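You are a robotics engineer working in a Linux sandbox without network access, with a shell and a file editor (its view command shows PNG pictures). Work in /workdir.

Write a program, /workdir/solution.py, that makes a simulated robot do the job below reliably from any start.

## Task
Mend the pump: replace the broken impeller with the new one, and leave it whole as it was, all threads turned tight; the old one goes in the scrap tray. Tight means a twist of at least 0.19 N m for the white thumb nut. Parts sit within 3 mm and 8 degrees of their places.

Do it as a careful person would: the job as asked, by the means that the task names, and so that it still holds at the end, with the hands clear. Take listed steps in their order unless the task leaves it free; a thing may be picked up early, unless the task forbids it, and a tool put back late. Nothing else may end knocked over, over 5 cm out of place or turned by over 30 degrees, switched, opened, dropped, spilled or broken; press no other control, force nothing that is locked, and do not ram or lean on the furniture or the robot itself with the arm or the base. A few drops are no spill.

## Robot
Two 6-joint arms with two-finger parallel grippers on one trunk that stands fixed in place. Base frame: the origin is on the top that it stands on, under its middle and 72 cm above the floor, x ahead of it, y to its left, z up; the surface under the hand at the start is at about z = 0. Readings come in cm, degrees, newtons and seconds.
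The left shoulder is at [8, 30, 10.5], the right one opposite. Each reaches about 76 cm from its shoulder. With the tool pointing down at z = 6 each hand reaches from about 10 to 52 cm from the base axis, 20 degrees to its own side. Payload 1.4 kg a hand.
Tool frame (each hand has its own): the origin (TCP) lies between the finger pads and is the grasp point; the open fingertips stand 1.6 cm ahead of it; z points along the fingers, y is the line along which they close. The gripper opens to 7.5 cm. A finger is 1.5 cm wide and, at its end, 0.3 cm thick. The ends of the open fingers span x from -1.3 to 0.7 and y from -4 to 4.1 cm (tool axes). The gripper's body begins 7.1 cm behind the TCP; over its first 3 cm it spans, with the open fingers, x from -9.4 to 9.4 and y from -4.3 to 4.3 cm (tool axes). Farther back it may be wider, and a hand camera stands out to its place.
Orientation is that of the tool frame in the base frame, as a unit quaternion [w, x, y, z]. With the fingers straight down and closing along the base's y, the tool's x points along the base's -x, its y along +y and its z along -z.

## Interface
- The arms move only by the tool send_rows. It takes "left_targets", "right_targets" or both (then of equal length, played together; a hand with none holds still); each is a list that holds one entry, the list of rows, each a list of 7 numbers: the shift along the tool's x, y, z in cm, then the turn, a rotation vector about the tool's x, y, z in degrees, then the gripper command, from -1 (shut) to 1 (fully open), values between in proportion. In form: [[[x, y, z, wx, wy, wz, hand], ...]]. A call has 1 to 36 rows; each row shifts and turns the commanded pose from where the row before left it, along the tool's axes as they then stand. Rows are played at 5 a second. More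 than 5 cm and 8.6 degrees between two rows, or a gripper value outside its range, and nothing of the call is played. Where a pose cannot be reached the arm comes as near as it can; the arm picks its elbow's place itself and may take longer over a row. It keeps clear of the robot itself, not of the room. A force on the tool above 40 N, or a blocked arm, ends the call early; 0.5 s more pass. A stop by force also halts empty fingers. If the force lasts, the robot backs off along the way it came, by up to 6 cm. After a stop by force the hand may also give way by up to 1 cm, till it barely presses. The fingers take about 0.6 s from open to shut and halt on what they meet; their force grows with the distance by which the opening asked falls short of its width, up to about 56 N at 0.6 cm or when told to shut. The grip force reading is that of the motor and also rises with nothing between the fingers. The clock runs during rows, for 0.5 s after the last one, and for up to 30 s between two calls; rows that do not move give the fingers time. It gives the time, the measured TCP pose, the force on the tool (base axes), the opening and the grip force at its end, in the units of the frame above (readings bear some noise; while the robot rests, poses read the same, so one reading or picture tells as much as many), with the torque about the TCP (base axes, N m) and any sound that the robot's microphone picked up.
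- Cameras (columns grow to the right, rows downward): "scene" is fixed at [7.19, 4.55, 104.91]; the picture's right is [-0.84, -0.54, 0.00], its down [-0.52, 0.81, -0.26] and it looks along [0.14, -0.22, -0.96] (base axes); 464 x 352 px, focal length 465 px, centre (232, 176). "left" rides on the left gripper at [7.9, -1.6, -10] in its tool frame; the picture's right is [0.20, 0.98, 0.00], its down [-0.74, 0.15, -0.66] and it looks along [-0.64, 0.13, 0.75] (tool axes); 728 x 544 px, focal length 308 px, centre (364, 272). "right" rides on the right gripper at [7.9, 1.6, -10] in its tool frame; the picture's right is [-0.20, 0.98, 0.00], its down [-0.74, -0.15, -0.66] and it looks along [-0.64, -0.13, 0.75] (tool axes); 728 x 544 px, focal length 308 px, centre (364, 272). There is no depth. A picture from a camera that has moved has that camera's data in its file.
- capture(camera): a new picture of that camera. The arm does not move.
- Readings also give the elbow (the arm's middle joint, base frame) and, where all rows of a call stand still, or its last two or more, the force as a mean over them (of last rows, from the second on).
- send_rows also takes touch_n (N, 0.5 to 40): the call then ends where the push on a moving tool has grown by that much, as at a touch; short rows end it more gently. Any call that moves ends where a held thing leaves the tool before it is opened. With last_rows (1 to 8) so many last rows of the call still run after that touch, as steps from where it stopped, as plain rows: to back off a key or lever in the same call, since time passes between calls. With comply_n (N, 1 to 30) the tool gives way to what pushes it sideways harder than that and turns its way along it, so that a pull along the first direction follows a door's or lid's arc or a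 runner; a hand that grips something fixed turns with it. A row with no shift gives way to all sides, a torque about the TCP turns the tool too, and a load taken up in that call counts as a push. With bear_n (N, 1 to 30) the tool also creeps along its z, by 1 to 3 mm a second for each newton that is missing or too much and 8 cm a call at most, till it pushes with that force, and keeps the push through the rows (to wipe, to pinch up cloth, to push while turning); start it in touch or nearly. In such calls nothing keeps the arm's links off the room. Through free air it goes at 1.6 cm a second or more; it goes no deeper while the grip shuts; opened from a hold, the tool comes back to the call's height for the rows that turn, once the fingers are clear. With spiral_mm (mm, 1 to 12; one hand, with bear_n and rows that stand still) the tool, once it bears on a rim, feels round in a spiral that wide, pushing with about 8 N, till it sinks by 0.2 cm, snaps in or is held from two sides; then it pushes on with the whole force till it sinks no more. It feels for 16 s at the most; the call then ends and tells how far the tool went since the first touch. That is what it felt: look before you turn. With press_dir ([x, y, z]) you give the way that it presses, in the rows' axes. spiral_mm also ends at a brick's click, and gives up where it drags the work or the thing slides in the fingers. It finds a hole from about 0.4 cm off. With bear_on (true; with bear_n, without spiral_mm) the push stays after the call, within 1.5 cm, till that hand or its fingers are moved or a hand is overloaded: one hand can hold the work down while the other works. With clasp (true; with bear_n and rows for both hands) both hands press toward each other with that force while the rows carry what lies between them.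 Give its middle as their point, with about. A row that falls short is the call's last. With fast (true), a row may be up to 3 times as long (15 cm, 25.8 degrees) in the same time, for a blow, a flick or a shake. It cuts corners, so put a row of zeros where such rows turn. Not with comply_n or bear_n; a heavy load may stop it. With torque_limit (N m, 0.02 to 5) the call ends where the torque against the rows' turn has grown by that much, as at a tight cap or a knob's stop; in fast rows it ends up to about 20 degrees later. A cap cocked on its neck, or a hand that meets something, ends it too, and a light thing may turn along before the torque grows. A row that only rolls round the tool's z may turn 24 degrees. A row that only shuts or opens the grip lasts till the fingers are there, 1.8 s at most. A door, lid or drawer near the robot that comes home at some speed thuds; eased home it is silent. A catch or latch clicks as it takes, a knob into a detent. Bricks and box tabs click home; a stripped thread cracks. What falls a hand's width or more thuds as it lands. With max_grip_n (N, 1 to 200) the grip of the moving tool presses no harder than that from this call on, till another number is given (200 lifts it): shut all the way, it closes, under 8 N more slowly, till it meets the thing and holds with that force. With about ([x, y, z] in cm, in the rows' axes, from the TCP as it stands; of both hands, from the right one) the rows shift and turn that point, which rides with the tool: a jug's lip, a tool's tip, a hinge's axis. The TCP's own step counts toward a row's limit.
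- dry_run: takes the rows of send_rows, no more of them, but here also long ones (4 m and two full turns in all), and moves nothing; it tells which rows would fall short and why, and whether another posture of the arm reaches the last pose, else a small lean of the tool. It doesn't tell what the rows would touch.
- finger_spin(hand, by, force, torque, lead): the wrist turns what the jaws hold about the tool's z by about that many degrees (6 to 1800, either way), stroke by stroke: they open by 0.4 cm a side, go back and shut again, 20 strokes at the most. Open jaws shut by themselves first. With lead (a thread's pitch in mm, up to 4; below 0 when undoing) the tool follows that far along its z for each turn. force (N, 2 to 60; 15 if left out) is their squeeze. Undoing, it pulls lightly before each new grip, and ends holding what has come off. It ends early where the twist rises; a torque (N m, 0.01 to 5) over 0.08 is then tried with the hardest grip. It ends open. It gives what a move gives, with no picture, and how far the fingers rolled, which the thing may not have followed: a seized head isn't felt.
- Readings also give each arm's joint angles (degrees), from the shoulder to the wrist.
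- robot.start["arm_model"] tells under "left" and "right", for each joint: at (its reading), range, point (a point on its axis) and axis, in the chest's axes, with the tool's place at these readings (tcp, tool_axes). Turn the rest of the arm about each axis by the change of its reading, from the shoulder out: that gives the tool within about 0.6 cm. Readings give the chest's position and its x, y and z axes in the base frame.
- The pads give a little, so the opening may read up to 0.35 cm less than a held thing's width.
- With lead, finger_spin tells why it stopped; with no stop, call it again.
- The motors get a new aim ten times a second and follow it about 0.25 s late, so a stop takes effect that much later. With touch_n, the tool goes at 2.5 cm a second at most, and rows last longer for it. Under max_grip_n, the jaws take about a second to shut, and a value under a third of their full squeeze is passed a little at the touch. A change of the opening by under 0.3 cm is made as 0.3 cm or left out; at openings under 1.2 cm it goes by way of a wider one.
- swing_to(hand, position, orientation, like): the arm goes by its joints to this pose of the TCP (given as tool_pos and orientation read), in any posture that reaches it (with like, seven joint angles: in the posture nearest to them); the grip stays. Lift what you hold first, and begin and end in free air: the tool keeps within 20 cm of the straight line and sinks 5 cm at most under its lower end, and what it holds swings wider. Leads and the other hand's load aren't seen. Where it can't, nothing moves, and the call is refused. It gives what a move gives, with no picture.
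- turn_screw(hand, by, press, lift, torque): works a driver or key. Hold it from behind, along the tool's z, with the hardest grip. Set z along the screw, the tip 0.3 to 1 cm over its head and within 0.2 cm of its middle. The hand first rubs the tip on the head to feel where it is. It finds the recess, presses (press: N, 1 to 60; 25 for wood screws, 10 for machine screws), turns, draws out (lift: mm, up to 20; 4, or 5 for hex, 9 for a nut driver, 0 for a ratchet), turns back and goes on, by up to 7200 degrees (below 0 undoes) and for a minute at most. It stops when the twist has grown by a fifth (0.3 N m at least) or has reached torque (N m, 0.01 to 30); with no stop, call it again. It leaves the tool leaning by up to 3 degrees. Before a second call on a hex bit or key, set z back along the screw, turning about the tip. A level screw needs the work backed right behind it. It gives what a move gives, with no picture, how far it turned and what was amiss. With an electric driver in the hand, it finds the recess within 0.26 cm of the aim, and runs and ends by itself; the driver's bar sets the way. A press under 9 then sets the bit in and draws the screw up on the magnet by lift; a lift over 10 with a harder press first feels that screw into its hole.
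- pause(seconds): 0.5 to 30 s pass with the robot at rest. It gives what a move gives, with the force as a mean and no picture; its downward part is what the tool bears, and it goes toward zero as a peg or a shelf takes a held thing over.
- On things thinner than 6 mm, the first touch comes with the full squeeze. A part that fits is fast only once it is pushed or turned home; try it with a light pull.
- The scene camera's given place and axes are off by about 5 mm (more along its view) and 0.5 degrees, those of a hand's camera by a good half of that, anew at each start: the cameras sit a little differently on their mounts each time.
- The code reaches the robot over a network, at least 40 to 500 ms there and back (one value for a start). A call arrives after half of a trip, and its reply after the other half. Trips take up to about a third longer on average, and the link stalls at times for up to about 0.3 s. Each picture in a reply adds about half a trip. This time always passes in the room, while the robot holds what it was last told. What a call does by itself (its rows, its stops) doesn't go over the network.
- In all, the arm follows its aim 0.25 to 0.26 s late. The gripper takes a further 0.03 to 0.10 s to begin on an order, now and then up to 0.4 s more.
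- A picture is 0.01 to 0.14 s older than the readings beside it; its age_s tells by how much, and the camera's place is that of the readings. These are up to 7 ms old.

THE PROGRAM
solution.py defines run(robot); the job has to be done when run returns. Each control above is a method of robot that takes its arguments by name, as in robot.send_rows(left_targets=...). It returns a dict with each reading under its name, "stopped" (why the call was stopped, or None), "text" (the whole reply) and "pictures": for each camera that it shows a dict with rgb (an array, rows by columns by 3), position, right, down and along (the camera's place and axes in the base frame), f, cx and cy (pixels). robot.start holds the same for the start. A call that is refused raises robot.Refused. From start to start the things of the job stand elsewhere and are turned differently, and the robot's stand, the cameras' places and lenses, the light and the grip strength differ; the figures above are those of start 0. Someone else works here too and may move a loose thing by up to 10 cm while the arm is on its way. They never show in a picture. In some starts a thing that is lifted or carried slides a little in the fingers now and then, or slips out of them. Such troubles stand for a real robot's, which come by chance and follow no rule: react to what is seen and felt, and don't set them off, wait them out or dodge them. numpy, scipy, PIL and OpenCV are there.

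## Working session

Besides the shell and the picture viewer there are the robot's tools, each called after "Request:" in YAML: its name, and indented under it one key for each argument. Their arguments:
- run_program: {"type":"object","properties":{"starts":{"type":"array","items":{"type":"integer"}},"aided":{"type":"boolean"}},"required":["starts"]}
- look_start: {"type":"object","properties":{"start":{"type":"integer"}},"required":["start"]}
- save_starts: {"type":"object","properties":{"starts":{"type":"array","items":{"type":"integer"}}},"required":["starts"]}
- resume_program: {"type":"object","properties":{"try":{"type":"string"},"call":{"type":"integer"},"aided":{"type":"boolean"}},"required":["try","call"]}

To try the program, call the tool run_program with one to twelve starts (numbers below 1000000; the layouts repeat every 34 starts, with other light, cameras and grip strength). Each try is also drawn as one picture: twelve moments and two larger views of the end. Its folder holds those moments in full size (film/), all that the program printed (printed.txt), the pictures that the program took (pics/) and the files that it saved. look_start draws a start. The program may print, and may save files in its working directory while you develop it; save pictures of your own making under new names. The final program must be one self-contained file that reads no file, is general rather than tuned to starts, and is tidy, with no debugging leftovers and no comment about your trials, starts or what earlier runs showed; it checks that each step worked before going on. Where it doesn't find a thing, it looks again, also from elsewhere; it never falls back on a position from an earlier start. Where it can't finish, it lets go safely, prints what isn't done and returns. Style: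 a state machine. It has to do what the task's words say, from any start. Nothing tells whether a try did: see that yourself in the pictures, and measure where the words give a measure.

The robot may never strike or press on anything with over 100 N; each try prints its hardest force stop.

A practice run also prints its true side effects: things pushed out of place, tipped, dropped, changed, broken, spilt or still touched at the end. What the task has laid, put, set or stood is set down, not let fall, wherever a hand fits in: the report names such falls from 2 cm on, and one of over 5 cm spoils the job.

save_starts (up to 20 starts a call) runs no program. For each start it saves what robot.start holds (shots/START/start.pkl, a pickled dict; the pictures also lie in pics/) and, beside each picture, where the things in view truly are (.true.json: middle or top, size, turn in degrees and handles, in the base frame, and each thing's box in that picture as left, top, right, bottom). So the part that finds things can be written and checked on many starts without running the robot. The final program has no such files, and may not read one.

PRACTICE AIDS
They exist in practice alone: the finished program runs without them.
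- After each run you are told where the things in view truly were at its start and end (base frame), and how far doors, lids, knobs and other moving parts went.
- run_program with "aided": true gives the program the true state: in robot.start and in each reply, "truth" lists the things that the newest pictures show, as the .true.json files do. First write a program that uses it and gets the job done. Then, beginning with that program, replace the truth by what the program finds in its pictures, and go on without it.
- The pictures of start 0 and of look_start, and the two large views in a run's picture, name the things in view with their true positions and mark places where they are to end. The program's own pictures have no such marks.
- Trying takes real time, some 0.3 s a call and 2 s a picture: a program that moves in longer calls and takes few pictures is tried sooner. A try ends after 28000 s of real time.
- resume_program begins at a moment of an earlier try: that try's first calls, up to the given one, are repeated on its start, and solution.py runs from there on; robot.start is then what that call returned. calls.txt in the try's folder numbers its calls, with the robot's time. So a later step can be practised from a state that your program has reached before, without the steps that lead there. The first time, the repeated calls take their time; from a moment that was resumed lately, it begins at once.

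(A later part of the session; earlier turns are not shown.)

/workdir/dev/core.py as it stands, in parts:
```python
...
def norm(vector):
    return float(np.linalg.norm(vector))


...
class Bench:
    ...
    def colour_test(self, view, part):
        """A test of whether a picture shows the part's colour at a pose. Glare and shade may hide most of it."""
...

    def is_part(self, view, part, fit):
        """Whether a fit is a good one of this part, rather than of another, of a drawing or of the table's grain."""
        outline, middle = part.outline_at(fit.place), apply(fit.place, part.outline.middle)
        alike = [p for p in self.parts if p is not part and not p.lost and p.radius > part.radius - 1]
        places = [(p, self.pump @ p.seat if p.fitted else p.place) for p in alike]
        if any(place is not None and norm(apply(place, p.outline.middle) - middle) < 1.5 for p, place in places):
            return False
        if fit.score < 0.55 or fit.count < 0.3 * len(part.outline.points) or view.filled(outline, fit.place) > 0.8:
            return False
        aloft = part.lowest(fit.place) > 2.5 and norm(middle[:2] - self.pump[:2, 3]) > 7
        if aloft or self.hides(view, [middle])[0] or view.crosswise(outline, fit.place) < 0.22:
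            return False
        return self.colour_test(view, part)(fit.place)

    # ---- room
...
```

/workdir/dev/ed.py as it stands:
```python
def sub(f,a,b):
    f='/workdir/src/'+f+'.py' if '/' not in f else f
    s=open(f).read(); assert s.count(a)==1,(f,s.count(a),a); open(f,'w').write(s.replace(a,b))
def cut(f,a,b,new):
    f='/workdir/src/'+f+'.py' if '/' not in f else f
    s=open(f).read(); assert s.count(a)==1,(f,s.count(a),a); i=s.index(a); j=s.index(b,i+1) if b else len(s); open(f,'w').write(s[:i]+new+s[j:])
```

```bash
cd /workdir && cat src/g_job.py
```

```text
# ---------------------------------------------------------------- the job, as a state machine

class Job:
    """Each state is a method that does one step, checks it and gives the next state.

    When a step fails, the recovery states bring hands and parts into order and then take it up again.
    """

    TRIES = 7

    def __init__(self, robot):
        self.robot, self.bench = robot, Bench()
        self.workers = [Fitter(Arm(robot, side), self.bench) for side in ("right", "left")]
        self.main, self.helper = self.workers
        self.main.other, self.helper.other = self.helper, self.main
        self.done = set()           # the parts that are where they are to end
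        self.surveyed = False       # whether the pump and the trays are known to be where they were seen
        self.state = self.survey
        self.step = self.fetch_spare  # the state of the job itself that is due
        self.failures = 0

    def run(self):
        while self.state:
            log("STATE", self)
            try:
                working = self.state == self.step
                self.state = self.state()
                if working:
                    self.step, self.failures = self.state, 0
            except Exception as trouble:
                log("TRACE", trouble)
                print(f"{self.state.__name__}: {trouble}")
                self.surveyed &= not isinstance(trouble, Moved)
                self.failures += 1
                self.state = self.back_off if self.failures < self.TRIES else self.give_up

    def use(self, worker):
        """Make way for an arm."""
        worker.other.park()
        worker.unfold()
        worker.check_camera()
        return worker

    def fetch(self, part, worker, for_pump=True):
        """Have an arm pick a part up; if it lies beyond that arm's reach, the other sets it nearer."""
        self.bring_near(part, worker)
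        self.use(worker).pick_up(part, for_pump)

    def bring_near(self, part, worker):
        effort = worker.effort(part)
        if effort and worker.other.effort(part) + 2 < effort:
            self.use(worker.other).pick_up(part, for_pump=False)
            worker.other.lay_down(worker)

    # ---- getting ready

    def look(self):
        return View(self.robot.capture(camera="scene")["pictures"]["scene"])

    def survey(self):
        """Find the things on the table, moving the arms where they hide one."""
        bench, first = self.bench, self.bench.leaflet is None or self.bench.shelf is None
        missing = [bench.find_pump, bench.scrap.find, bench.spares.find] + [bench.find_leaflet] * first
        for worker, inward in [(None, 0), *((worker, inward) for inward in (0, 30, 60) for worker in self.workers)]:
            if worker and (worker.arm.side == "right" or bench.shelf is not None):
                worker.stand_by(inward, 20)
            for look in [self.look] + ([worker.arm.look] if inward else []):
                view = look()
                missing = [find for find in missing if not find(view)]
                if first:
                    bench.place_shelf()
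                if not missing:
                    return self.get_ready
        raise Moved("the pump, the leaflet or a tray is not to be seen")

    def get_ready(self):
        """Give the pump to the nearer arm, and calibrate that arm on it."""
        bench, from_afar = self.bench, self.bench.pump
        self.main, self.helper = sorted(self.workers, key=lambda w: norm(bench.pump[:2, 3] - w.arm.base))
        for worker in self.workers:
            worker.waiting = worker.arm.body(worker.arm.solve(worker.folded_pose(worker.rest_azimuth)))
        self.use(self.main).calibrate()
        shift = (*(bench.pump - from_afar)[:2, 3], 0)
        for tray in (bench.scrap, bench.spares):
            tray.place = shifted(tray.place, shift) if norm(shift) < 3.5 else tray.place
        if bench.new.gripped is None:
            bench.new.place = bench.spares.place @ pose((0, 0, Tray.FLOOR))
        self.surveyed = True
        return self.put_in_order

    def scrap_spot(self, worker):
        """A spot in the scrap tray that this arm reaches, or None."""
        centre = self.bench.scrap.place[:2, 3]
        spots = (centre - polar(nearer, worker.outward(centre)) for nearer in (0, 2))
        return next((spot for spot in spots if worker.reaches(spot, self.bench.old)), None)

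    def fetch_spare(self):
        """Get the new impeller within the main arm's reach, and plan where the other parts will lie."""
        bench = self.bench
        self.bring_near(bench.new, self.main)
        self.use(self.main)
        if self.scrap_spot(self.main) is None:
            self.main.free_spot(bench.old, self.helper)
        for part in (bench.cover, *bench.nuts, bench.cap):
            self.main.free_spot(part)
            log("berth", part.berth)
        return self.take_off_nut

    # ---- taking the pump apart

    def take_off_nut(self):
        nut = next((nut for nut in self.bench.nuts if nut.fitted), None)
        if nut is None:
            return self.take_off_cover
        self.use(self.main).unscrew(nut)
        self.main.lay_down()
        return self.take_off_nut

    def lay_aside(self, part, other=None):
        if part.fitted:
            self.use(self.main).take_out(part)
            self.main.lay_down(other)

    def take_off_cover(self):
        self.lay_aside(self.bench.cover)
        return self.take_off_cap

    def take_off_cap(self):
        self.lay_aside(self.bench.cap)
        return self.scrap_old_impeller

    def scrap_old_impeller(self):
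        old, tray = self.bench.old, self.bench.scrap
        worker = next((w for w in (self.main, self.helper) if self.scrap_spot(w) is not None), None)
        if worker is None:
            raise Moved("the scrap tray is out of reach")
        if worker is self.helper:
            self.lay_aside(old, self.helper)
        if old.fitted:
            self.use(worker).take_out(old)
        elif not tray.holds(old):
            self.fetch(old, worker, for_pump=False)
        for _ in range(3):
            if worker.load:
                spot = self.scrap_spot(worker)
                if spot is None or not tray.find(worker.hold_over(spot)):
                    raise Moved("the scrap tray is not where it was")
                if outside_box(tray.place, (*spot, 0), 2.8, 2.8) < 0:
                    worker.set_down(spot)
        if worker.load or not tray.holds(old):
            raise Trouble("the old impeller is not in the scrap tray")
        self.done.add(old)
        return self.fit_new_impeller

    # ---- putting it together

    def put_on(self, part, push):
        if part.fitted:
            self.use(self.main).take_out(part)
            self.main.lay_down()
        self.fetch(part, self.main)
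        self.main.fit_in(push)
        if not self.main.is_home(part):
            raise Trouble(f"the {part.name} is not home")
        self.done.add(part)

    def fit_new_impeller(self):
        self.put_on(self.bench.new, 8)
        return self.fit_cap

    def fit_cap(self):
        self.put_on(self.bench.cap, 28)
        return self.fit_cover

    def fit_cover(self):
        self.put_on(self.bench.cover, 8)
        return self.screw_on_nut

    def screw_on_nut(self):
        nut = next((nut for nut in self.bench.nuts if nut not in self.done), None)
        if nut is None:
            return self.stand_clear
        main = self.use(self.main)
        if nut.fitted and self.failures > 2:
            main.unscrew(nut)
            main.lay_down()
        if nut.fitted:
            main.reach_down_to(nut, *main.swing(nut)[1:])
        else:
            self.fetch(nut, main)
            main.start_thread()
        main.run_down(nut)
        main.tighten(nut)
        if not main.is_home(nut) and nut.undone > 300:
            raise Trouble(f"{nut.name} is not home")
        self.done.add(nut)
        return self.screw_on_nut

    def stand_clear(self):
        for worker in self.workers:
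            worker.park()
        print("The pump is mended.")

    # ---- when a step has failed

    def back_off(self):
        for worker in self.workers:
            if worker.arm.checked and not worker.folded:
                worker.back_off()
        return self.put_in_order if self.surveyed else self.survey

    def put_in_order(self):
        """Empty the hands, find any lost part, and take it out of the way if it lies on the pump or in a tray."""
        bench = self.bench
        for worker in self.workers:
            if worker.load:
                self.use(worker).lay_down()
        for part in bench.parts:
            if part.fitted and part.missed and part not in self.done:
                self.use(self.main).look_at_seat(part)
            if part.lost:
                workers = sorted(self.workers, key=lambda w: w.parked)
                if not any(self.use(worker).search(part) for worker in workers):
                    raise Trouble(f"the {part.name} is not to be found")
            tray = {bench.old: bench.scrap, bench.new: bench.spares}.get(part)
            if not part.fallen or bench.floor(part.spot) == 0 or (tray and tray.holds(part)):
                continue
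            *aside, rise = offset(bench.pump @ part.seat, part.place)[:3]
            if part.standing and norm(aside) < 0.7 and -0.7 < rise < part.entry + 0.2:
                part.fitted, part.place, part.fallen = True, None, False
                part.undone, part.proud = Fitter.THREAD, max(rise, 0)
                take = self.use(self.main).unscrew if part in bench.nuts else self.use(self.main).take_out
                take(part)
            else:
                self.fetch(part, self.main, for_pump=False)
            self.main.lay_down()
        return self.step

    def give_up(self):
        """Set down what the hands hold, take them away and say what is left to do."""
        for worker in self.workers:
            if not worker.arm.checked:
                continue
            with suppress(Exception):
                if worker.load:
                    worker.back_off()
                if worker.load:
                    worker.lay_down()
            with suppress(Exception):
                if worker.load:
                    worker.let_down(self.bench.floor(worker.grip[:2, 3]))
                worker.back_off()
                worker.park()
        left = [part.name for part in self.bench.parts if part not in self.done]
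        print(f"Stopped at {self.step.__name__}. Not done: {', '.join(left) or 'taking the hands away'}.")


def run(robot):
    Job(robot).run()
```

```bash
cd /workdir && for s in 037_start1020 037_start1023 037_start1046 039_start2050 039_start2063 040_start3068 040_start3085; do echo "--- $s"; grep -B4 -A9 -E "the (cover|cap|thumb nut .) is not where it was" runs/$s/log.txt | grep -E "see |not where|pic " | cut -c1-200; done
```

```text
--- 037_start1020
  #411 pic cover
fit_cover: the cover is not where it was
  #415 see search 0.97 n=196 (36.31 -33.10 -0.10 | -0.6 0.2 -69.6) | 
  #417 see search 0.97 n=189 (36.15 -32.91 -0.34 | -0.9 0.4 -69.2) | 
  #420 see cover 0.94 n=194 (36.25 -32.80 -0.21 | -0.5 0.5 -69.3) | 
  #422 see cover 0.90 n=172 (36.27 -32.77 -0.16 | -1.0 0.3 -69.6) | 
--- 037_start1023
  #338 pic thumb nut 2
screw_on_nut: the thumb nut 2 is not where it was
  #343 pic search
  #345 see search 0.85 n=61 (40.49 -21.22 0.03 | -0.0 -0.0 45.1) | 
  #347 see search 0.90 n=60 (40.55 -21.26 0.07 | 0.0 -0.0 45.1) | 
--- 037_start1046
  #353 pic thumb nut 1
screw_on_nut: the thumb nut 1 is not where it was
  #358 see search 0.83 n=60 (29.02 10.31 0.05 | -0.0 -0.0 -69.3) | 
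  #360 see search 0.88 n=60 (29.05 10.11 0.23 | -0.0 -0.0 -69.3) | 
  #363 see thumb nut 1 0.87 n=60 (28.84 9.90 -0.13 | 0.0 -0.0 -69.3) | 
--- 039_start2050
  #239 pic cap
fit_cap: the cap is not where it was
  #244 see search 0.84 n=55 (36.45 15.51 0.04 | -0.0 -0.0 -108.9) | 
  #246 see search 0.84 n=55 (36.48 15.36 0.04 | -0.0 -0.0 -108.9) | 
  #253 see cap 0.74 n=54 (35.76 15.07 -0.09 | -0.0 -0.0 -108.9) | 
--- 039_start2063
  #297 pic thumb nut 1
screw_on_nut: the thumb nut 1 is not where it was
  #302 see search 0.92 n=60 (14.06 15.22 0.35 | 0.0 0.0 54.0) | 
  #304 see search 0.95 n=60 (14.07 15.23 0.30 | 0.0 -0.0 54.0) | 
  #307 see thumb nut 1 0.97 n=60 (14.00 15.11 0.51 | 0.0 0.0 54.0) | 
--- 040_start3068
  #224 pic cap
fit_cap: the cap is not where it was
  #229 see search 0.69 n=55 (46.28 15.08 0.12 | -0.0 0.0 -52.5) | 
  #231 see search 0.85 n=55 (46.33 15.08 -0.01 | -0.0 -0.0 -52.5) | 
  #234 see cap 0.82 n=55 (46.14 15.01 -0.06 | -0.0 -0.0 -52.5) | 
--- 040_start3085
  #226 pic cap
fit_cap: the cap is not where it was
  #231 see search 0.72 n=54 (34.37 10.28 0.80 | 90.0 -90.0 -130.8) | 
  #233 see search 0.80 n=55 (34.18 9.61 0.13 | -0.0 -0.0 -140.8) | 
  #236 see cap 0.94 n=54 (34.08 9.61 0.20 | 0.0 -0.0 -140.8) | 
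```

```bash
cd /workdir && for s in 037_start1020:cover 037_start1023:"thumb nut 2" 037_start1046:"thumb nut 1" 039_start2050:cap 039_start2063:"thumb nut 1" 040_start3068:cap 040_start3085:cap; do echo "--- $s"; grep -E "see ${s#*:} " "runs/${s%%:*}/log.txt" | cut -c1-90 | head -3; done
```

```text
--- 037_start1020:cover
  #135 see cover 0.92 n=192 (37.71 -24.94 -0.10 | -0.5 -0.1 -68.2) | 
  #420 see cover 0.94 n=194 (36.25 -32.80 -0.21 | -0.5 0.5 -69.3) | 
  #422 see cover 0.90 n=172 (36.27 -32.77 -0.16 | -1.0 0.3 -69.6) | 
--- 037_start1023:thumb nut 2
  #105 see thumb nut 2 0.95 n=60 (39.21 -14.54 -0.03 | 0.0 -0.0 45.1) | 
  #350 see thumb nut 2 0.97 n=60 (40.20 -21.31 -0.09 | -0.0 0.0 45.1) | 
  #352 see thumb nut 2 0.88 n=60 (40.22 -21.34 -0.09 | 0.0 0.1 45.1) | 
--- 037_start1046:thumb nut 1
  #53 see thumb nut 1 0.88 n=59 (31.47 15.67 0.06 | 0.0 0.0 -69.3) | 
  #363 see thumb nut 1 0.87 n=60 (28.84 9.90 -0.13 | 0.0 -0.0 -69.3) | 
  #365 see thumb nut 1 0.82 n=60 (28.82 9.93 -0.13 | 0.1 -0.0 -69.3) | 
--- 039_start2050:cap
  #191 see cap 0.93 n=54 (33.06 6.46 0.21 | 0.0 -0.0 -108.9) | 
  #253 see cap 0.74 n=54 (35.76 15.07 -0.09 | -0.0 -0.0 -108.9) | 
  #255 see cap 0.78 n=54 (35.93 14.98 -0.33 | -0.0 -0.0 -108.9) | 
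--- 039_start2063:thumb nut 1
  #74 see thumb nut 1 0.92 n=60 (16.50 6.42 0.19 | 0.0 0.0 54.0) | 
  #307 see thumb nut 1 0.97 n=60 (14.00 15.11 0.51 | 0.0 0.0 54.0) | 
  #309 see thumb nut 1 0.97 n=60 (13.87 15.10 0.52 | 0.1 -0.0 54.0) | 
--- 040_start3068:cap
  #173 see cap 0.85 n=55 (40.51 19.77 -0.03 | -0.0 -0.0 -52.4) | 
  #234 see cap 0.82 n=55 (46.14 15.01 -0.06 | -0.0 -0.0 -52.5) | 
  #236 see cap 0.80 n=55 (46.14 14.97 -0.16 | -0.0 -0.0 -52.4) | 
--- 040_start3085:cap
  #166 see cap 0.80 n=55 (34.51 2.19 0.25 | 0.0 -0.0 -140.8) | 
  #236 see cap 0.94 n=54 (34.08 9.61 0.20 | 0.0 -0.0 -140.8) | 
  #238 see cap 0.93 n=54 (33.91 9.61 0.20 | -0.0 -0.0 -140.8) | 
```

```bash
cd /workdir && for s in 4106 4090 469 4098; do echo "--- $s"; grep -E "^[a-zA-Z_]+: |^Stopped|^== give|retrieve" runs/041_start$s/log.txt | cut -c1-170 | tail -22; tail -5 runs/041_start$s/log.txt | cut -c1-200; done
```

```text
--- 4106
take_off_nut: the thumb nut 1 slipped out of the fingers
fit_cover: the cover slipped out of the fingers
fit_cover: the fingers do not get at the cover
fit_cover: the fingers do not get at the cover
fit_cover: the fingers do not get at the cover
fit_cover: the fingers do not get at the cover
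fit_cover: the fingers do not get at the cover
fit_cover: the fingers do not get at the cover
== give_up #283 t=867.6
Stopped at fit_cover. Not done: thumb nut 1, thumb nut 2, thumb nut 3, cover.
== fit_cover #283 t=867.6
fit_cover: the fingers do not get at the cover
== give_up #283 t=867.6
  #286 trim [ 0.43 -0.16  0.54  0.71 -0.76 -0.43]
Stopped at fit_cover. Not done: thumb nut 1, thumb nut 2, thumb nut 3, cover.
--- 4090
scrap_old_impeller: the old impeller slipped out of the fingers
  #191 retrieve (108, 42, 0, 44, -38, 101, array([ 33., -43.]))
put_in_order: the fingers did not get the old impeller
put_in_order: the old impeller slipped out of the fingers
put_in_order: the old impeller is not to be found
  #312 retrieve (65, 42, 0.0, 44, -38, 53, array([ 33., -43.]))
scrap_old_impeller: the fingers did not get the old impeller
  #329 retrieve (95, 37, 0.0, 44, -38, 58, array([ 33., -43.]))
  #332 retrieve (36, 42, 0, 44, -38, 81, array([ 33., -43.]))
scrap_old_impeller: the fingers did not get the old impeller
  #353 retrieve (95, 32, 0.0, 44, -38, 68, array([ 33., -43.]))
scrap_old_impeller: the fingers did not get the old impeller
== give_up #361 t=1416.1
Stopped at scrap_old_impeller. Not done: thumb nut 1, thumb nut 2, thumb nut 3, cover, cap, old impeller, new impeller.
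  #356 pic old impeller
  #360 t=1412.0 shut (23.50 14.84 1.88 | 17.1 1.5 95.0) lag=[ 0.68 -0.17 -0.01] F=[-0.9 -0.4 -0.2] Tz=0.03 gap=0.0   | 
scrap_old_impeller: the fingers did not get the old impeller
== give_up #361 t=1416.1
Stopped at scrap_old_impeller. Not done: thumb nut 1, thumb nut 2, thumb nut 3, cover, cap, old impeller, new impeller.
--- 469
take_off_nut: the thumb nut 2 slipped out of the fingers
take_off_cap: the cap slipped out of the fingers
  #220 retrieve (-18, 32, 5.0, 65, 42, 234, array([ 36. , -32.5]))
put_in_order: the fingers did not get the cap
  #241 retrieve (66, 22, 5.0, 65, -38, 180, array([ 36. , -32.5]))
put_in_order: the fingers did not get the cap
  #254 retrieve (110, 42, 0, 65, -38, 101, array([ 36. , -32.5]))
put_in_order: the fingers did not get the cap
  #271 retrieve (82, 32, 3, 65, -38, 201, array([ 36. , -32.5]))
put_in_order: the fingers did not get the cap
  #288 retrieve (-121, 42, 2, 32, -38, 161, array([30., 11.]))
put_in_order: the fingers did not get the cap
  #310 retrieve (7, 42, 5, -35, -38, 251, array([31.5,  6.5]))
put_in_order: the fingers did not get the cap
== give_up #316 t=1161.5
Stopped at take_off_cap. Not done: thumb nut 1, thumb nut 2, thumb nut 3, cover, cap, old impeller, new impeller.
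  #313 pic cap
  #315 t=1157.2 shut (23.99 -5.69 8.28 | 5.7 -26.3 6.6) lag=[-0.01 -0.64 -0.41] F=[-1.5  2.6  4.5] Tz=0.04 gap=0.0   | body[26.1,-7.6,5.2]y-44t0 cap[25.3,-5.2,7.6]y-54t180 bro[26.1,-7.6,8.0]y44t0
put_in_order: the fingers did not get the cap
== give_up #316 t=1161.5
Stopped at take_off_cap. Not done: thumb nut 1, thumb nut 2, thumb nut 3, cover, cap, old impeller, new impeller.
--- 4098
fit_cap: the cap slipped out of the fingers
  #271 retrieve (104, 17, 9.0, 121, -33, 349, array([15., -4.]))
put_in_order: the fingers did not get the cap
put_in_order: the cap is not to be found
put_in_order: the cap is not to be found
fit_cap: the fingers do not get at the cap
fit_cap: the fingers do not get at the cap
fit_cap: the fingers do not get at the cap
== give_up #419 t=1281.2
Stopped at fit_cap. Not done: thumb nut 1, thumb nut 2, thumb nut 3, cover, cap.
== put_in_order #419 t=1281.2
== fit_cap #419 t=1281.2
fit_cap: the fingers do not get at the cap
== give_up #419 t=1281.2
Stopped at fit_cap. Not done: thumb nut 1, thumb nut 2, thumb nut 3, cover, cap.
```

```bash
cd /workdir && grep -A22 "the cover slipped" runs/041_start4106/log.txt | cut -c1-220; ls runs/041_start4106 | grep '^v2[6-9].*png'
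```

```text
fit_cover: the cover slipped out of the fingers
== back_off #270 t=758.2
== put_in_order #271 t=759.4
  #274   made out [(0.46, 0.5, 31, array([-8.4, -3.3])), (0.45, 0.5, 31, array([-8.6, -3.5])), (0.38, 0.5, 32, array([ 0.8, -1.5])), (0.31, 0.5, 2, array([15.6, 15. ])), (0.31, 0.5, 1, array([15.7, 15. ])), (0.31, 0.5, 0
  #274 see search 0.58 n=132 (-8.43 -3.31 1.20 | 26.6 -18.7 -104.0) | 
  #276   made out [(0.54, 0.5, 132, array([25. , 14.2])), (0.54, 0.5, 132, array([25. , 14.2])), (0.43, 0.5, 124, array([25.2, 14.3])), (0.43, 0.5, 124, array([25.3, 14.3])), (0.39, 0.5, 123, array([24.9, 14.2])), (0.34,
  #276 see search 0.70 n=236 (24.99 14.21 4.28 | -10.4 47.9 35.6) | 
  #278   made out [(0.65, 0.5, 132, array([41.1,  2.1])), (0.62, 0.5, 134, array([24.7, 14.3])), (0.37, 0.5, 124, array([13.3, 13. ])), (0.37, 0.5, 122, array([15.4, 10.3])), (0.34, 0.5, 123, array([41.4,  6.5])), (0.3, 
  #278 see search 0.79 n=234 (24.75 14.30 3.88 | -9.3 46.0 35.1) | 
== fit_cover #278 t=811.1
fit_cover: the fingers do not get at the cover
== back_off #278 t=811.1
== put_in_order #279 t=842.5
== fit_cover #279 t=842.5
fit_cover: the fingers do not get at the cover
== back_off #279 t=842.5
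== put_in_order #280 t=849.0
== fit_cover #280 t=849.0
fit_cover: the fingers do not get at the cover
== back_off #280 t=849.0
== put_in_order #281 t=855.3
== fit_cover #281 t=855.3
fit_cover: the fingers do not get at the cover
v260_cover.png
v262_cover.png
v269_load.png
v274_search.png
v276_search.png
v278_search.png
```

View /workdir/runs/041_start4106/film.png

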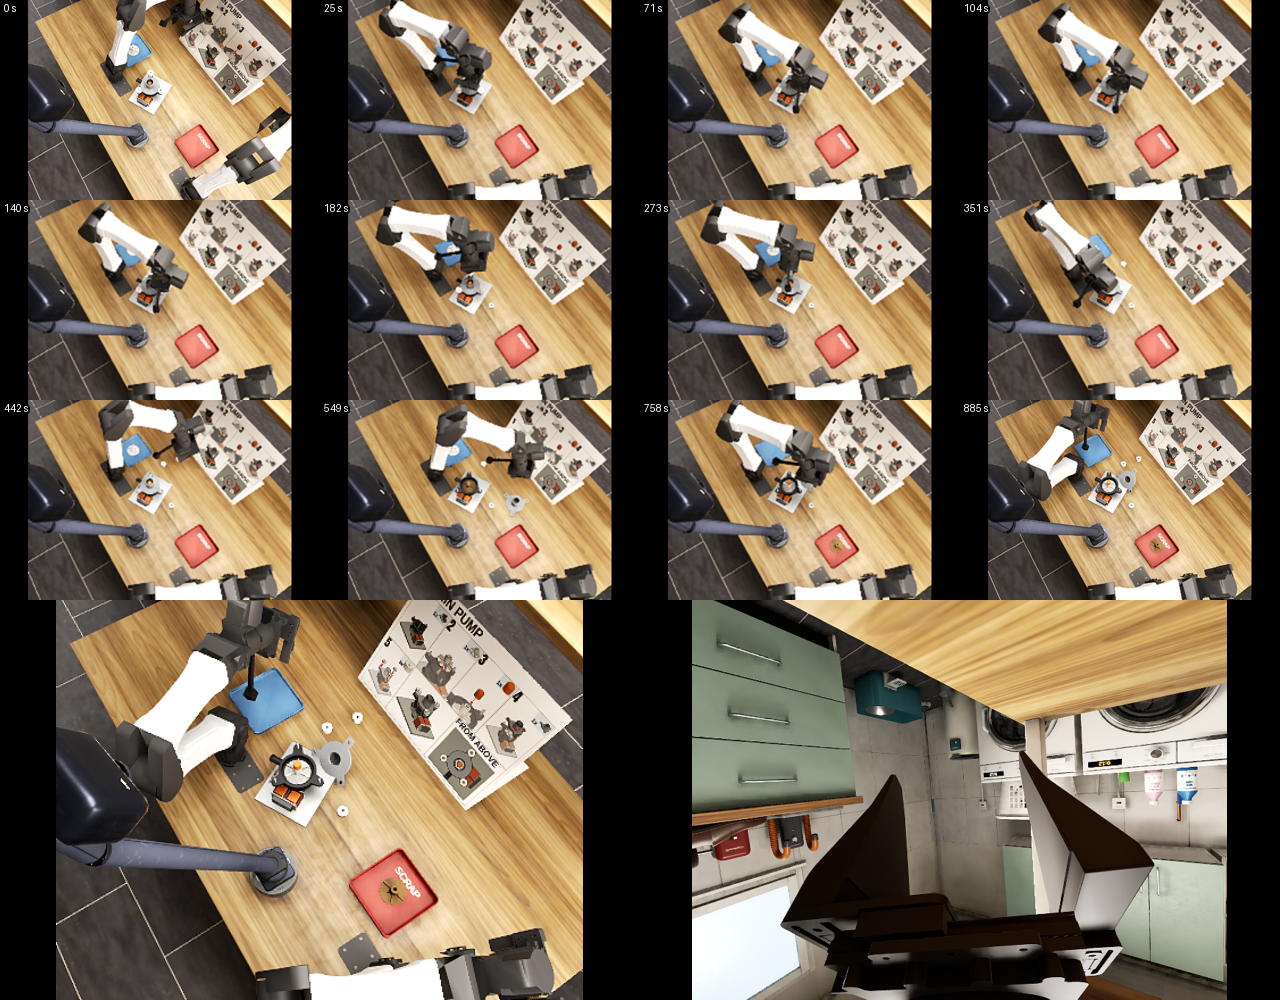

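```bash
cd /workdir && cat > /tmp/e.py <<'E'
import sys; sys.path.insert(0,'dev')
from ed import *
sub('e_bench','''    def is_part(self, view, part, fit):
        """Whether a fit is a good one of this part, rather than of another, of a drawing or of the table's grain."""
''','''    def is_part(self, view, part, fit):
        """Whether a fit is a good one of this part, rather than of another, of a drawing or of the table's grain.

        A clear fit at the place where the part is known to lie needs no proof by colour.
        """
''')
sub('e_bench','''        return self.colour_test(view, part)(fit.place)
''','''        expected = not part.lost and fit.score > 0.75 and norm(middle[:2] - part.spot) < 1.5
        return expected or self.colour_test(view, part)(fit.place)
''')
E
python3 /tmp/e.py; grep -n "is_part(" src/*.py; cat src/f1_mover.py
```

```text
src/e_bench.py:204:    def is_part(self, view, part, fit):
src/f2_handler.py:38:        return next((fit for fit in fits if self.bench.is_part(view, part, fit)), None)
src/f2_handler.py:51:        if not bench.is_part(view, part, fit) or (part.fallen and part.small and telling):
# ---------------------------------------------------------------- getting about

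class Mover:
    """An arm at the bench: it finds its way between the things there, and keeps the pump in sight."""

    ROLLS = (0, 20, -20, 40, -40, 60, -60, 80, -80, 100, -100)

    def __init__(self, arm, bench):
        self.arm, self.bench = arm, bench
        self.load = None
        self.other = None  # the other arm, which is parked while this one works
        self.folded = tilt_of(arm.read @ FLIP) > 45
        self.parked = False
        self.waiting = np.zeros((0, 4))  # the spheres that this arm takes up while the other one works

    @property
    def grip(self):
        """The upright frame between the fingertips."""
        return self.arm.tool @ inv(LEANING)

    @property
    def hang(self):
        """How far the load hangs under the fingertips."""
        return max(self.load.hold, -self.load.lowest(LEANING @ self.load.held)) if self.load else 0.0

    def outward(self, spot):
        return bearing(np.asarray(spot)[:2] - self.arm.base)

    # ---- reach

    def room(self, tool, obstacle, closely=False):
        """How far the arm stays from the shelf, and from an obstacle, at a tool pose; below 0 if it cannot be there."""
        arm, bench = self.arm, self.bench
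        joints = arm.attains(tool, 4) if bench.headroom(tool, closely) > (0.7 if closely else 1.0) else None
        if joints is None:
            return -9.0
        body = arm.body(joints)
        return min(bench.shelf_room(body), apart(body, obstacle))

    def is_free(self, tool, closely=False):
        return self.room(tool, self.other.waiting, closely) > 2.2

    def can_reach(self, spot, heights, yaw, lean=15):
        return all(self.is_free(gripping(*spot[:2], z, yaw, lean)) for z in heights)

    def best_yaw(self, spot, heights, rolls=ROLLS):
        yaws = (self.outward(spot) + roll for roll in rolls)
        return next((yaw for yaw in yaws if self.can_reach(spot, heights, yaw)), None)

    def heights_at(self, spot, part):
        """The least and greatest height of the fingertips as they take or leave a part at this spot."""
        return self.bench.floor(spot) + part.hold, self.bench.passing_height(spot) + part.hold

    def reaches(self, spot, part):
        return self.best_yaw(spot, self.heights_at(spot, part)) is not None

    # ---- moving

    def check_grip(self):
        """Notice if the load is lost."""
        if self.load and self.arm.gap < self.load.narrowest - 0.7:
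            log("dropped", self.arm)
            part, self.load = self.load, None
            part.place = levelled(self.arm.tool @ part.held, 0)
            part.lost = part.fallen = True
            raise Trouble(f"the {part.name} slipped out of the fingers")

    def move(self, *steps, **options):
        """Play the steps; gives why it stopped, or None."""
        self.parked = False
        stop = self.arm.go(*steps, **options)
        self.check_grip()
        return stop

    def glide(self, *steps, **options):
        """Play steps that should meet nothing. What stops the left forearm is the shelf, nearer than was thought."""
        stop = self.move(*steps, **options)
        if stop:
            if "forearm" in stop and self.arm.side == "left":
                self.bench.shelf = self.bench.shelf - (1, 1.5, 0)
            raise Trouble(f"the {self.arm.side} arm was stopped: {stop}")

    def trim(self, target):
        """If the hand has come to rest well off a target in free air, bring its command in step and go there again."""
        if self.arm.astray:
            log("trim", offset(self.arm.read, self.arm.command))
            self.arm.catch_up()
            self.glide(target, 3, shift=1)

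    def route(self, ends, pull, sway, lateness):
        """Tool poses round the arm's foot, from one end (radius, bearing, roll, height) to the other.

        Midway they are drawn in by pull and swung forward by sway; the wrist rolls early or late.
        """
        change = ends[1] - ends[0]
        length = np.hypot(abs(change[0]) + 2 * pull, np.radians(abs(change[1]) + 2 * sway) * ends[0][0])
        path = []
        for t in np.linspace(0, 1, int(max(length / 2.5, abs(change[1] + change[2]) / 12)) + 2):
            radius, out, roll, z = ends[0] + change * (t, t, t ** lateness, t)
            out -= np.clip(out, -sway, sway) * np.sin(np.pi * t)
            spot = self.arm.base + polar(radius - pull * np.sin(np.pi * t), out)
            path.append(gripping(*spot, max(z, self.bench.passing_height(spot) + self.hang), out + roll))
        return path

    def route_end(self, tool):
        """Where a route (radius, bearing, roll, height) ends over a tool pose, or as near to that as the arm can be."""
        grip = tool @ inv(LEANING)
        radius, out = norm(grip[:2, 3] - self.arm.base), self.outward(grip[:3, 3])
        rolls = wrap(yaw_of(grip) - out) * np.linspace(1, 0, 7)
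        for reach in np.linspace(radius, 30, 7):
            spot = self.arm.base + polar(reach, out)
            yaw = self.best_yaw(spot, [self.bench.passing_height(spot) + self.hang], rolls)
            if yaw is not None:
                return np.array([reach, out, yaw - out, grip[2, 3]])
        return np.array([radius, out, rolls[0], grip[2, 3]])

    def best_route(self, target):
        """The plainest route over a tool pose that is free, or else the one that is most nearly so."""
        ends, routes = [self.route_end(self.arm.tool), self.route_end(target)], []
        for sway, lateness, pull in product((0, 20), (1, 0.5, 2), (0, 4, 8)):
            route = self.route(ends, pull, sway, lateness)
            routes.append((sum(not self.is_free(tool) for tool in route[1:-1]), route))
            if not routes[-1][0]:
                break
        return min(routes, key=lambda option: option[0])[1]

    def travel(self, target, rest=4):
        """Go up, across and down again to a tool pose."""
        path = self.best_route(target)
        self.glide(path[0], 1, *path[1:], 1, target, rest, shift=3.0, turn=14)
        self.trim(target)
        if norm((self.arm.tool - target)[:3, 3]) > 2.5:
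            raise Trouble(f"the {self.arm.side} arm was held up on its way")

    @property
    def widest(self):
        """The farthest bearing to which the raised arm may swing out."""
        arm, bench = self.arm, self.bench
        for azimuth in range(30, -60, -5):
            ray = [(*(arm.base + polar(r, -azimuth * arm.mirror)), 37, 6) for r in range(0, 40, 2)]
            if bench.shelf is None or bench.shelf_room(np.array(ray)) > 3:
                break
        return -azimuth * arm.mirror

    def high_pose(self, inward=0, radius=17.0):
        """A pose with the hand high, turned in by this angle from the widest bearing."""
        yaw = np.clip(self.widest + inward * self.arm.mirror, -60, 60)
        return pointing_down(*(self.arm.base + polar(radius, yaw)), 15.0, yaw)

    def folded_pose(self, azimuth):
        """The arm folded as far as its readings allow, so that it passes under the shelf."""
        read = gripping(*(self.arm.base + polar(25.5, azimuth)), 11.2, azimuth, 56)
        return self.arm.correction(self.arm.solve(read)) @ read

    @property
    def rest_azimuth(self):
        """How far the folded arm swings out: not far under the shelf, where other things stand."""
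        aside = self.bench.shelf[1] + 7 - self.arm.base[1] if self.arm.side == "left" else 99
        return -self.arm.mirror * float(np.degrees(np.arcsin(np.clip(aside / 25, 0, 0.5))))

    def curve(self, start, end):
        """Tool poses from one to another, round the arm's foot; the arm swings early and stretches late."""
        first, last = (upright(*self.arm.base, 0, self.outward(tool[:3, 3])) for tool in (start, end))
        near = inv(first) @ start
        change, swing = offset(near, inv(last) @ end), yaw_of(last) - yaw_of(first)
        return [first @ upright(0, 0, 0, t * swing) @ near @ pose(t * t * change[:3], t * t * change[3:])
                for t in np.linspace(0, 1, int(abs(swing) / 7 + norm(change[:3]) / 4) + 2)[1:]]

    def swing_folded(self, azimuth):
        folded = self.folded_pose(self.outward(self.arm.tool[:3, 3]))
        self.folded = True
        self.glide(folded, *self.curve(folded, self.folded_pose(azimuth)), 2)
        self.trim(self.folded_pose(azimuth))

    def unfold(self):
        if self.folded:
            self.swing_folded(self.widest)
            self.glide(self.high_pose(), 2)
            self.folded = False

    def stand_by(self, inward=0, radius=17.0):
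        """Take the hand to a high pose."""
        self.unfold()
        here, tool = self.arm.tool, self.high_pose(inward, radius)
        if self.arm.sightings:
            self.travel(tool)
        else:
            self.glide(shifted(here, (0, 0, max(14.5 - here[2, 3], 0))), 1, tool, 4)

    def park(self):
        """Fold the arm, and swing it out of the other one's way."""
        if not self.parked:
            if not self.folded:
                self.stand_by()
            self.swing_folded(self.rest_azimuth)
            self.parked = True

    # ---- looking

    def check_camera(self):
        for inward, radius in ((0, 24), (15, 27), (30, 24), (45, 27)):
            if not self.arm.checked:
                self.arm.go(7.5)
                self.stand_by(inward, radius)
                self.arm.find_fingers()
        if not self.arm.checked:
            raise Trouble(f"the {self.arm.side} camera does not make out its fingers")

    def loaded(self, shape, view):
        """The pump's outline with the load in front of it."""
        if self.load:
            shape.join(self.load.outline, inv(self.bench.pump) @ view.tool @ self.load.held, edges=False)
        return shape

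    def calibrate(self):
        """Learn the arm's errors, and the pump's place, from three views of the pump."""
        arm, bench = self.arm, self.bench
        arm.sightings = []
        for rolls in ((0, 20, -20, 40, -40), (-70, -50, -30), (70, 50, 30)):
            yaw = self.best_yaw(bench.pump[:2, 3], [14], rolls)
            if yaw is None:
                continue
            self.travel(gripping(*bench.pump[:2, 3], 14, yaw), 6)
            view = arm.look()
            shape = self.loaded(bench.pump_outline(), view)
            fit = view.locate(shape, bench.pump, 0.75)
            log("first", view, fit)
            if fit.score > 0.6:
                bench.pump = levelled(arm.learn(view, shape, fit.place, 0, anchored=True), 9)
        if not arm.sightings:
            raise Moved(f"the {arm.side} camera does not find the pump")

    def see_pump(self, view=None, learn=False):
        """Update the pump's pose from a picture."""
        view, bench = view or self.arm.look(), self.bench
        shape = self.loaded(bench.pump_outline(), view)
        fit = view.locate(shape, bench.pump, 0.62)
        log("pump", view, fit)
        if fit.score < (0.42 if self.load and not learn else 0.52):  # close over the pump, a load shades its rim
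            raise Moved("the pump is not where it was")
        place = self.arm.learn(view, shape, fit.place, 0) if learn and fit.score > 0.7 else fit.place
        bench.pump = levelled(place, 9)

    def see_load(self, view):
        """Update how the load sits in the fingers; whether that is still much as it was gripped."""
        part = self.load
        prior = view.tool @ part.gripped
        slides = [(0, 0, z, *(view.tool[:3, 1] * angle)) for z in np.arange(part.hold - part.height, 0.5, 0.3)
                  for angle in range(-30, 31, 5)]
        depths = view.depths(apply(prior, part.outline.middle), np.linspace(-0.5, 0.5, 5))
        firm = view.find(part.outline, prior, (0.4, 0.4, 0.4, 0.3, 0.3, 1), 10, depths)
        loose = view.find(part.outline, prior, (1, 1, 1, 8, 8, 8), 16, slides, 12)
        fit = loose if loose.support > firm.support + 0.08 else firm
        change = displacement(prior, fit.place, part.outline.middle)
        slid = fit is loose and (norm(change[:3]) > 1.0 or norm(change[3:5]) > max(4, 11 / part.outline.size))
        log("load", view, fit)
        log("slid" if slid else "  firm", (round(firm.support, 2), round(loose.support, 2), change))
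        if fit.score > 0.4:
            sight = apply(fit.place, part.outline.middle) - view.eye
            part.held = inv(view.tool) @ shifted(fit.place, sight / sight[2] * part.misjudged)
        return fit.score > 0.4 and not slid

    def check_load(self):
        """Take a picture in which the load has to sit as it was gripped."""
        view = self.arm.look()
        if not self.see_load(view):
            raise Trouble(f"the {self.load.name} has slid in the fingers")
        return view
```

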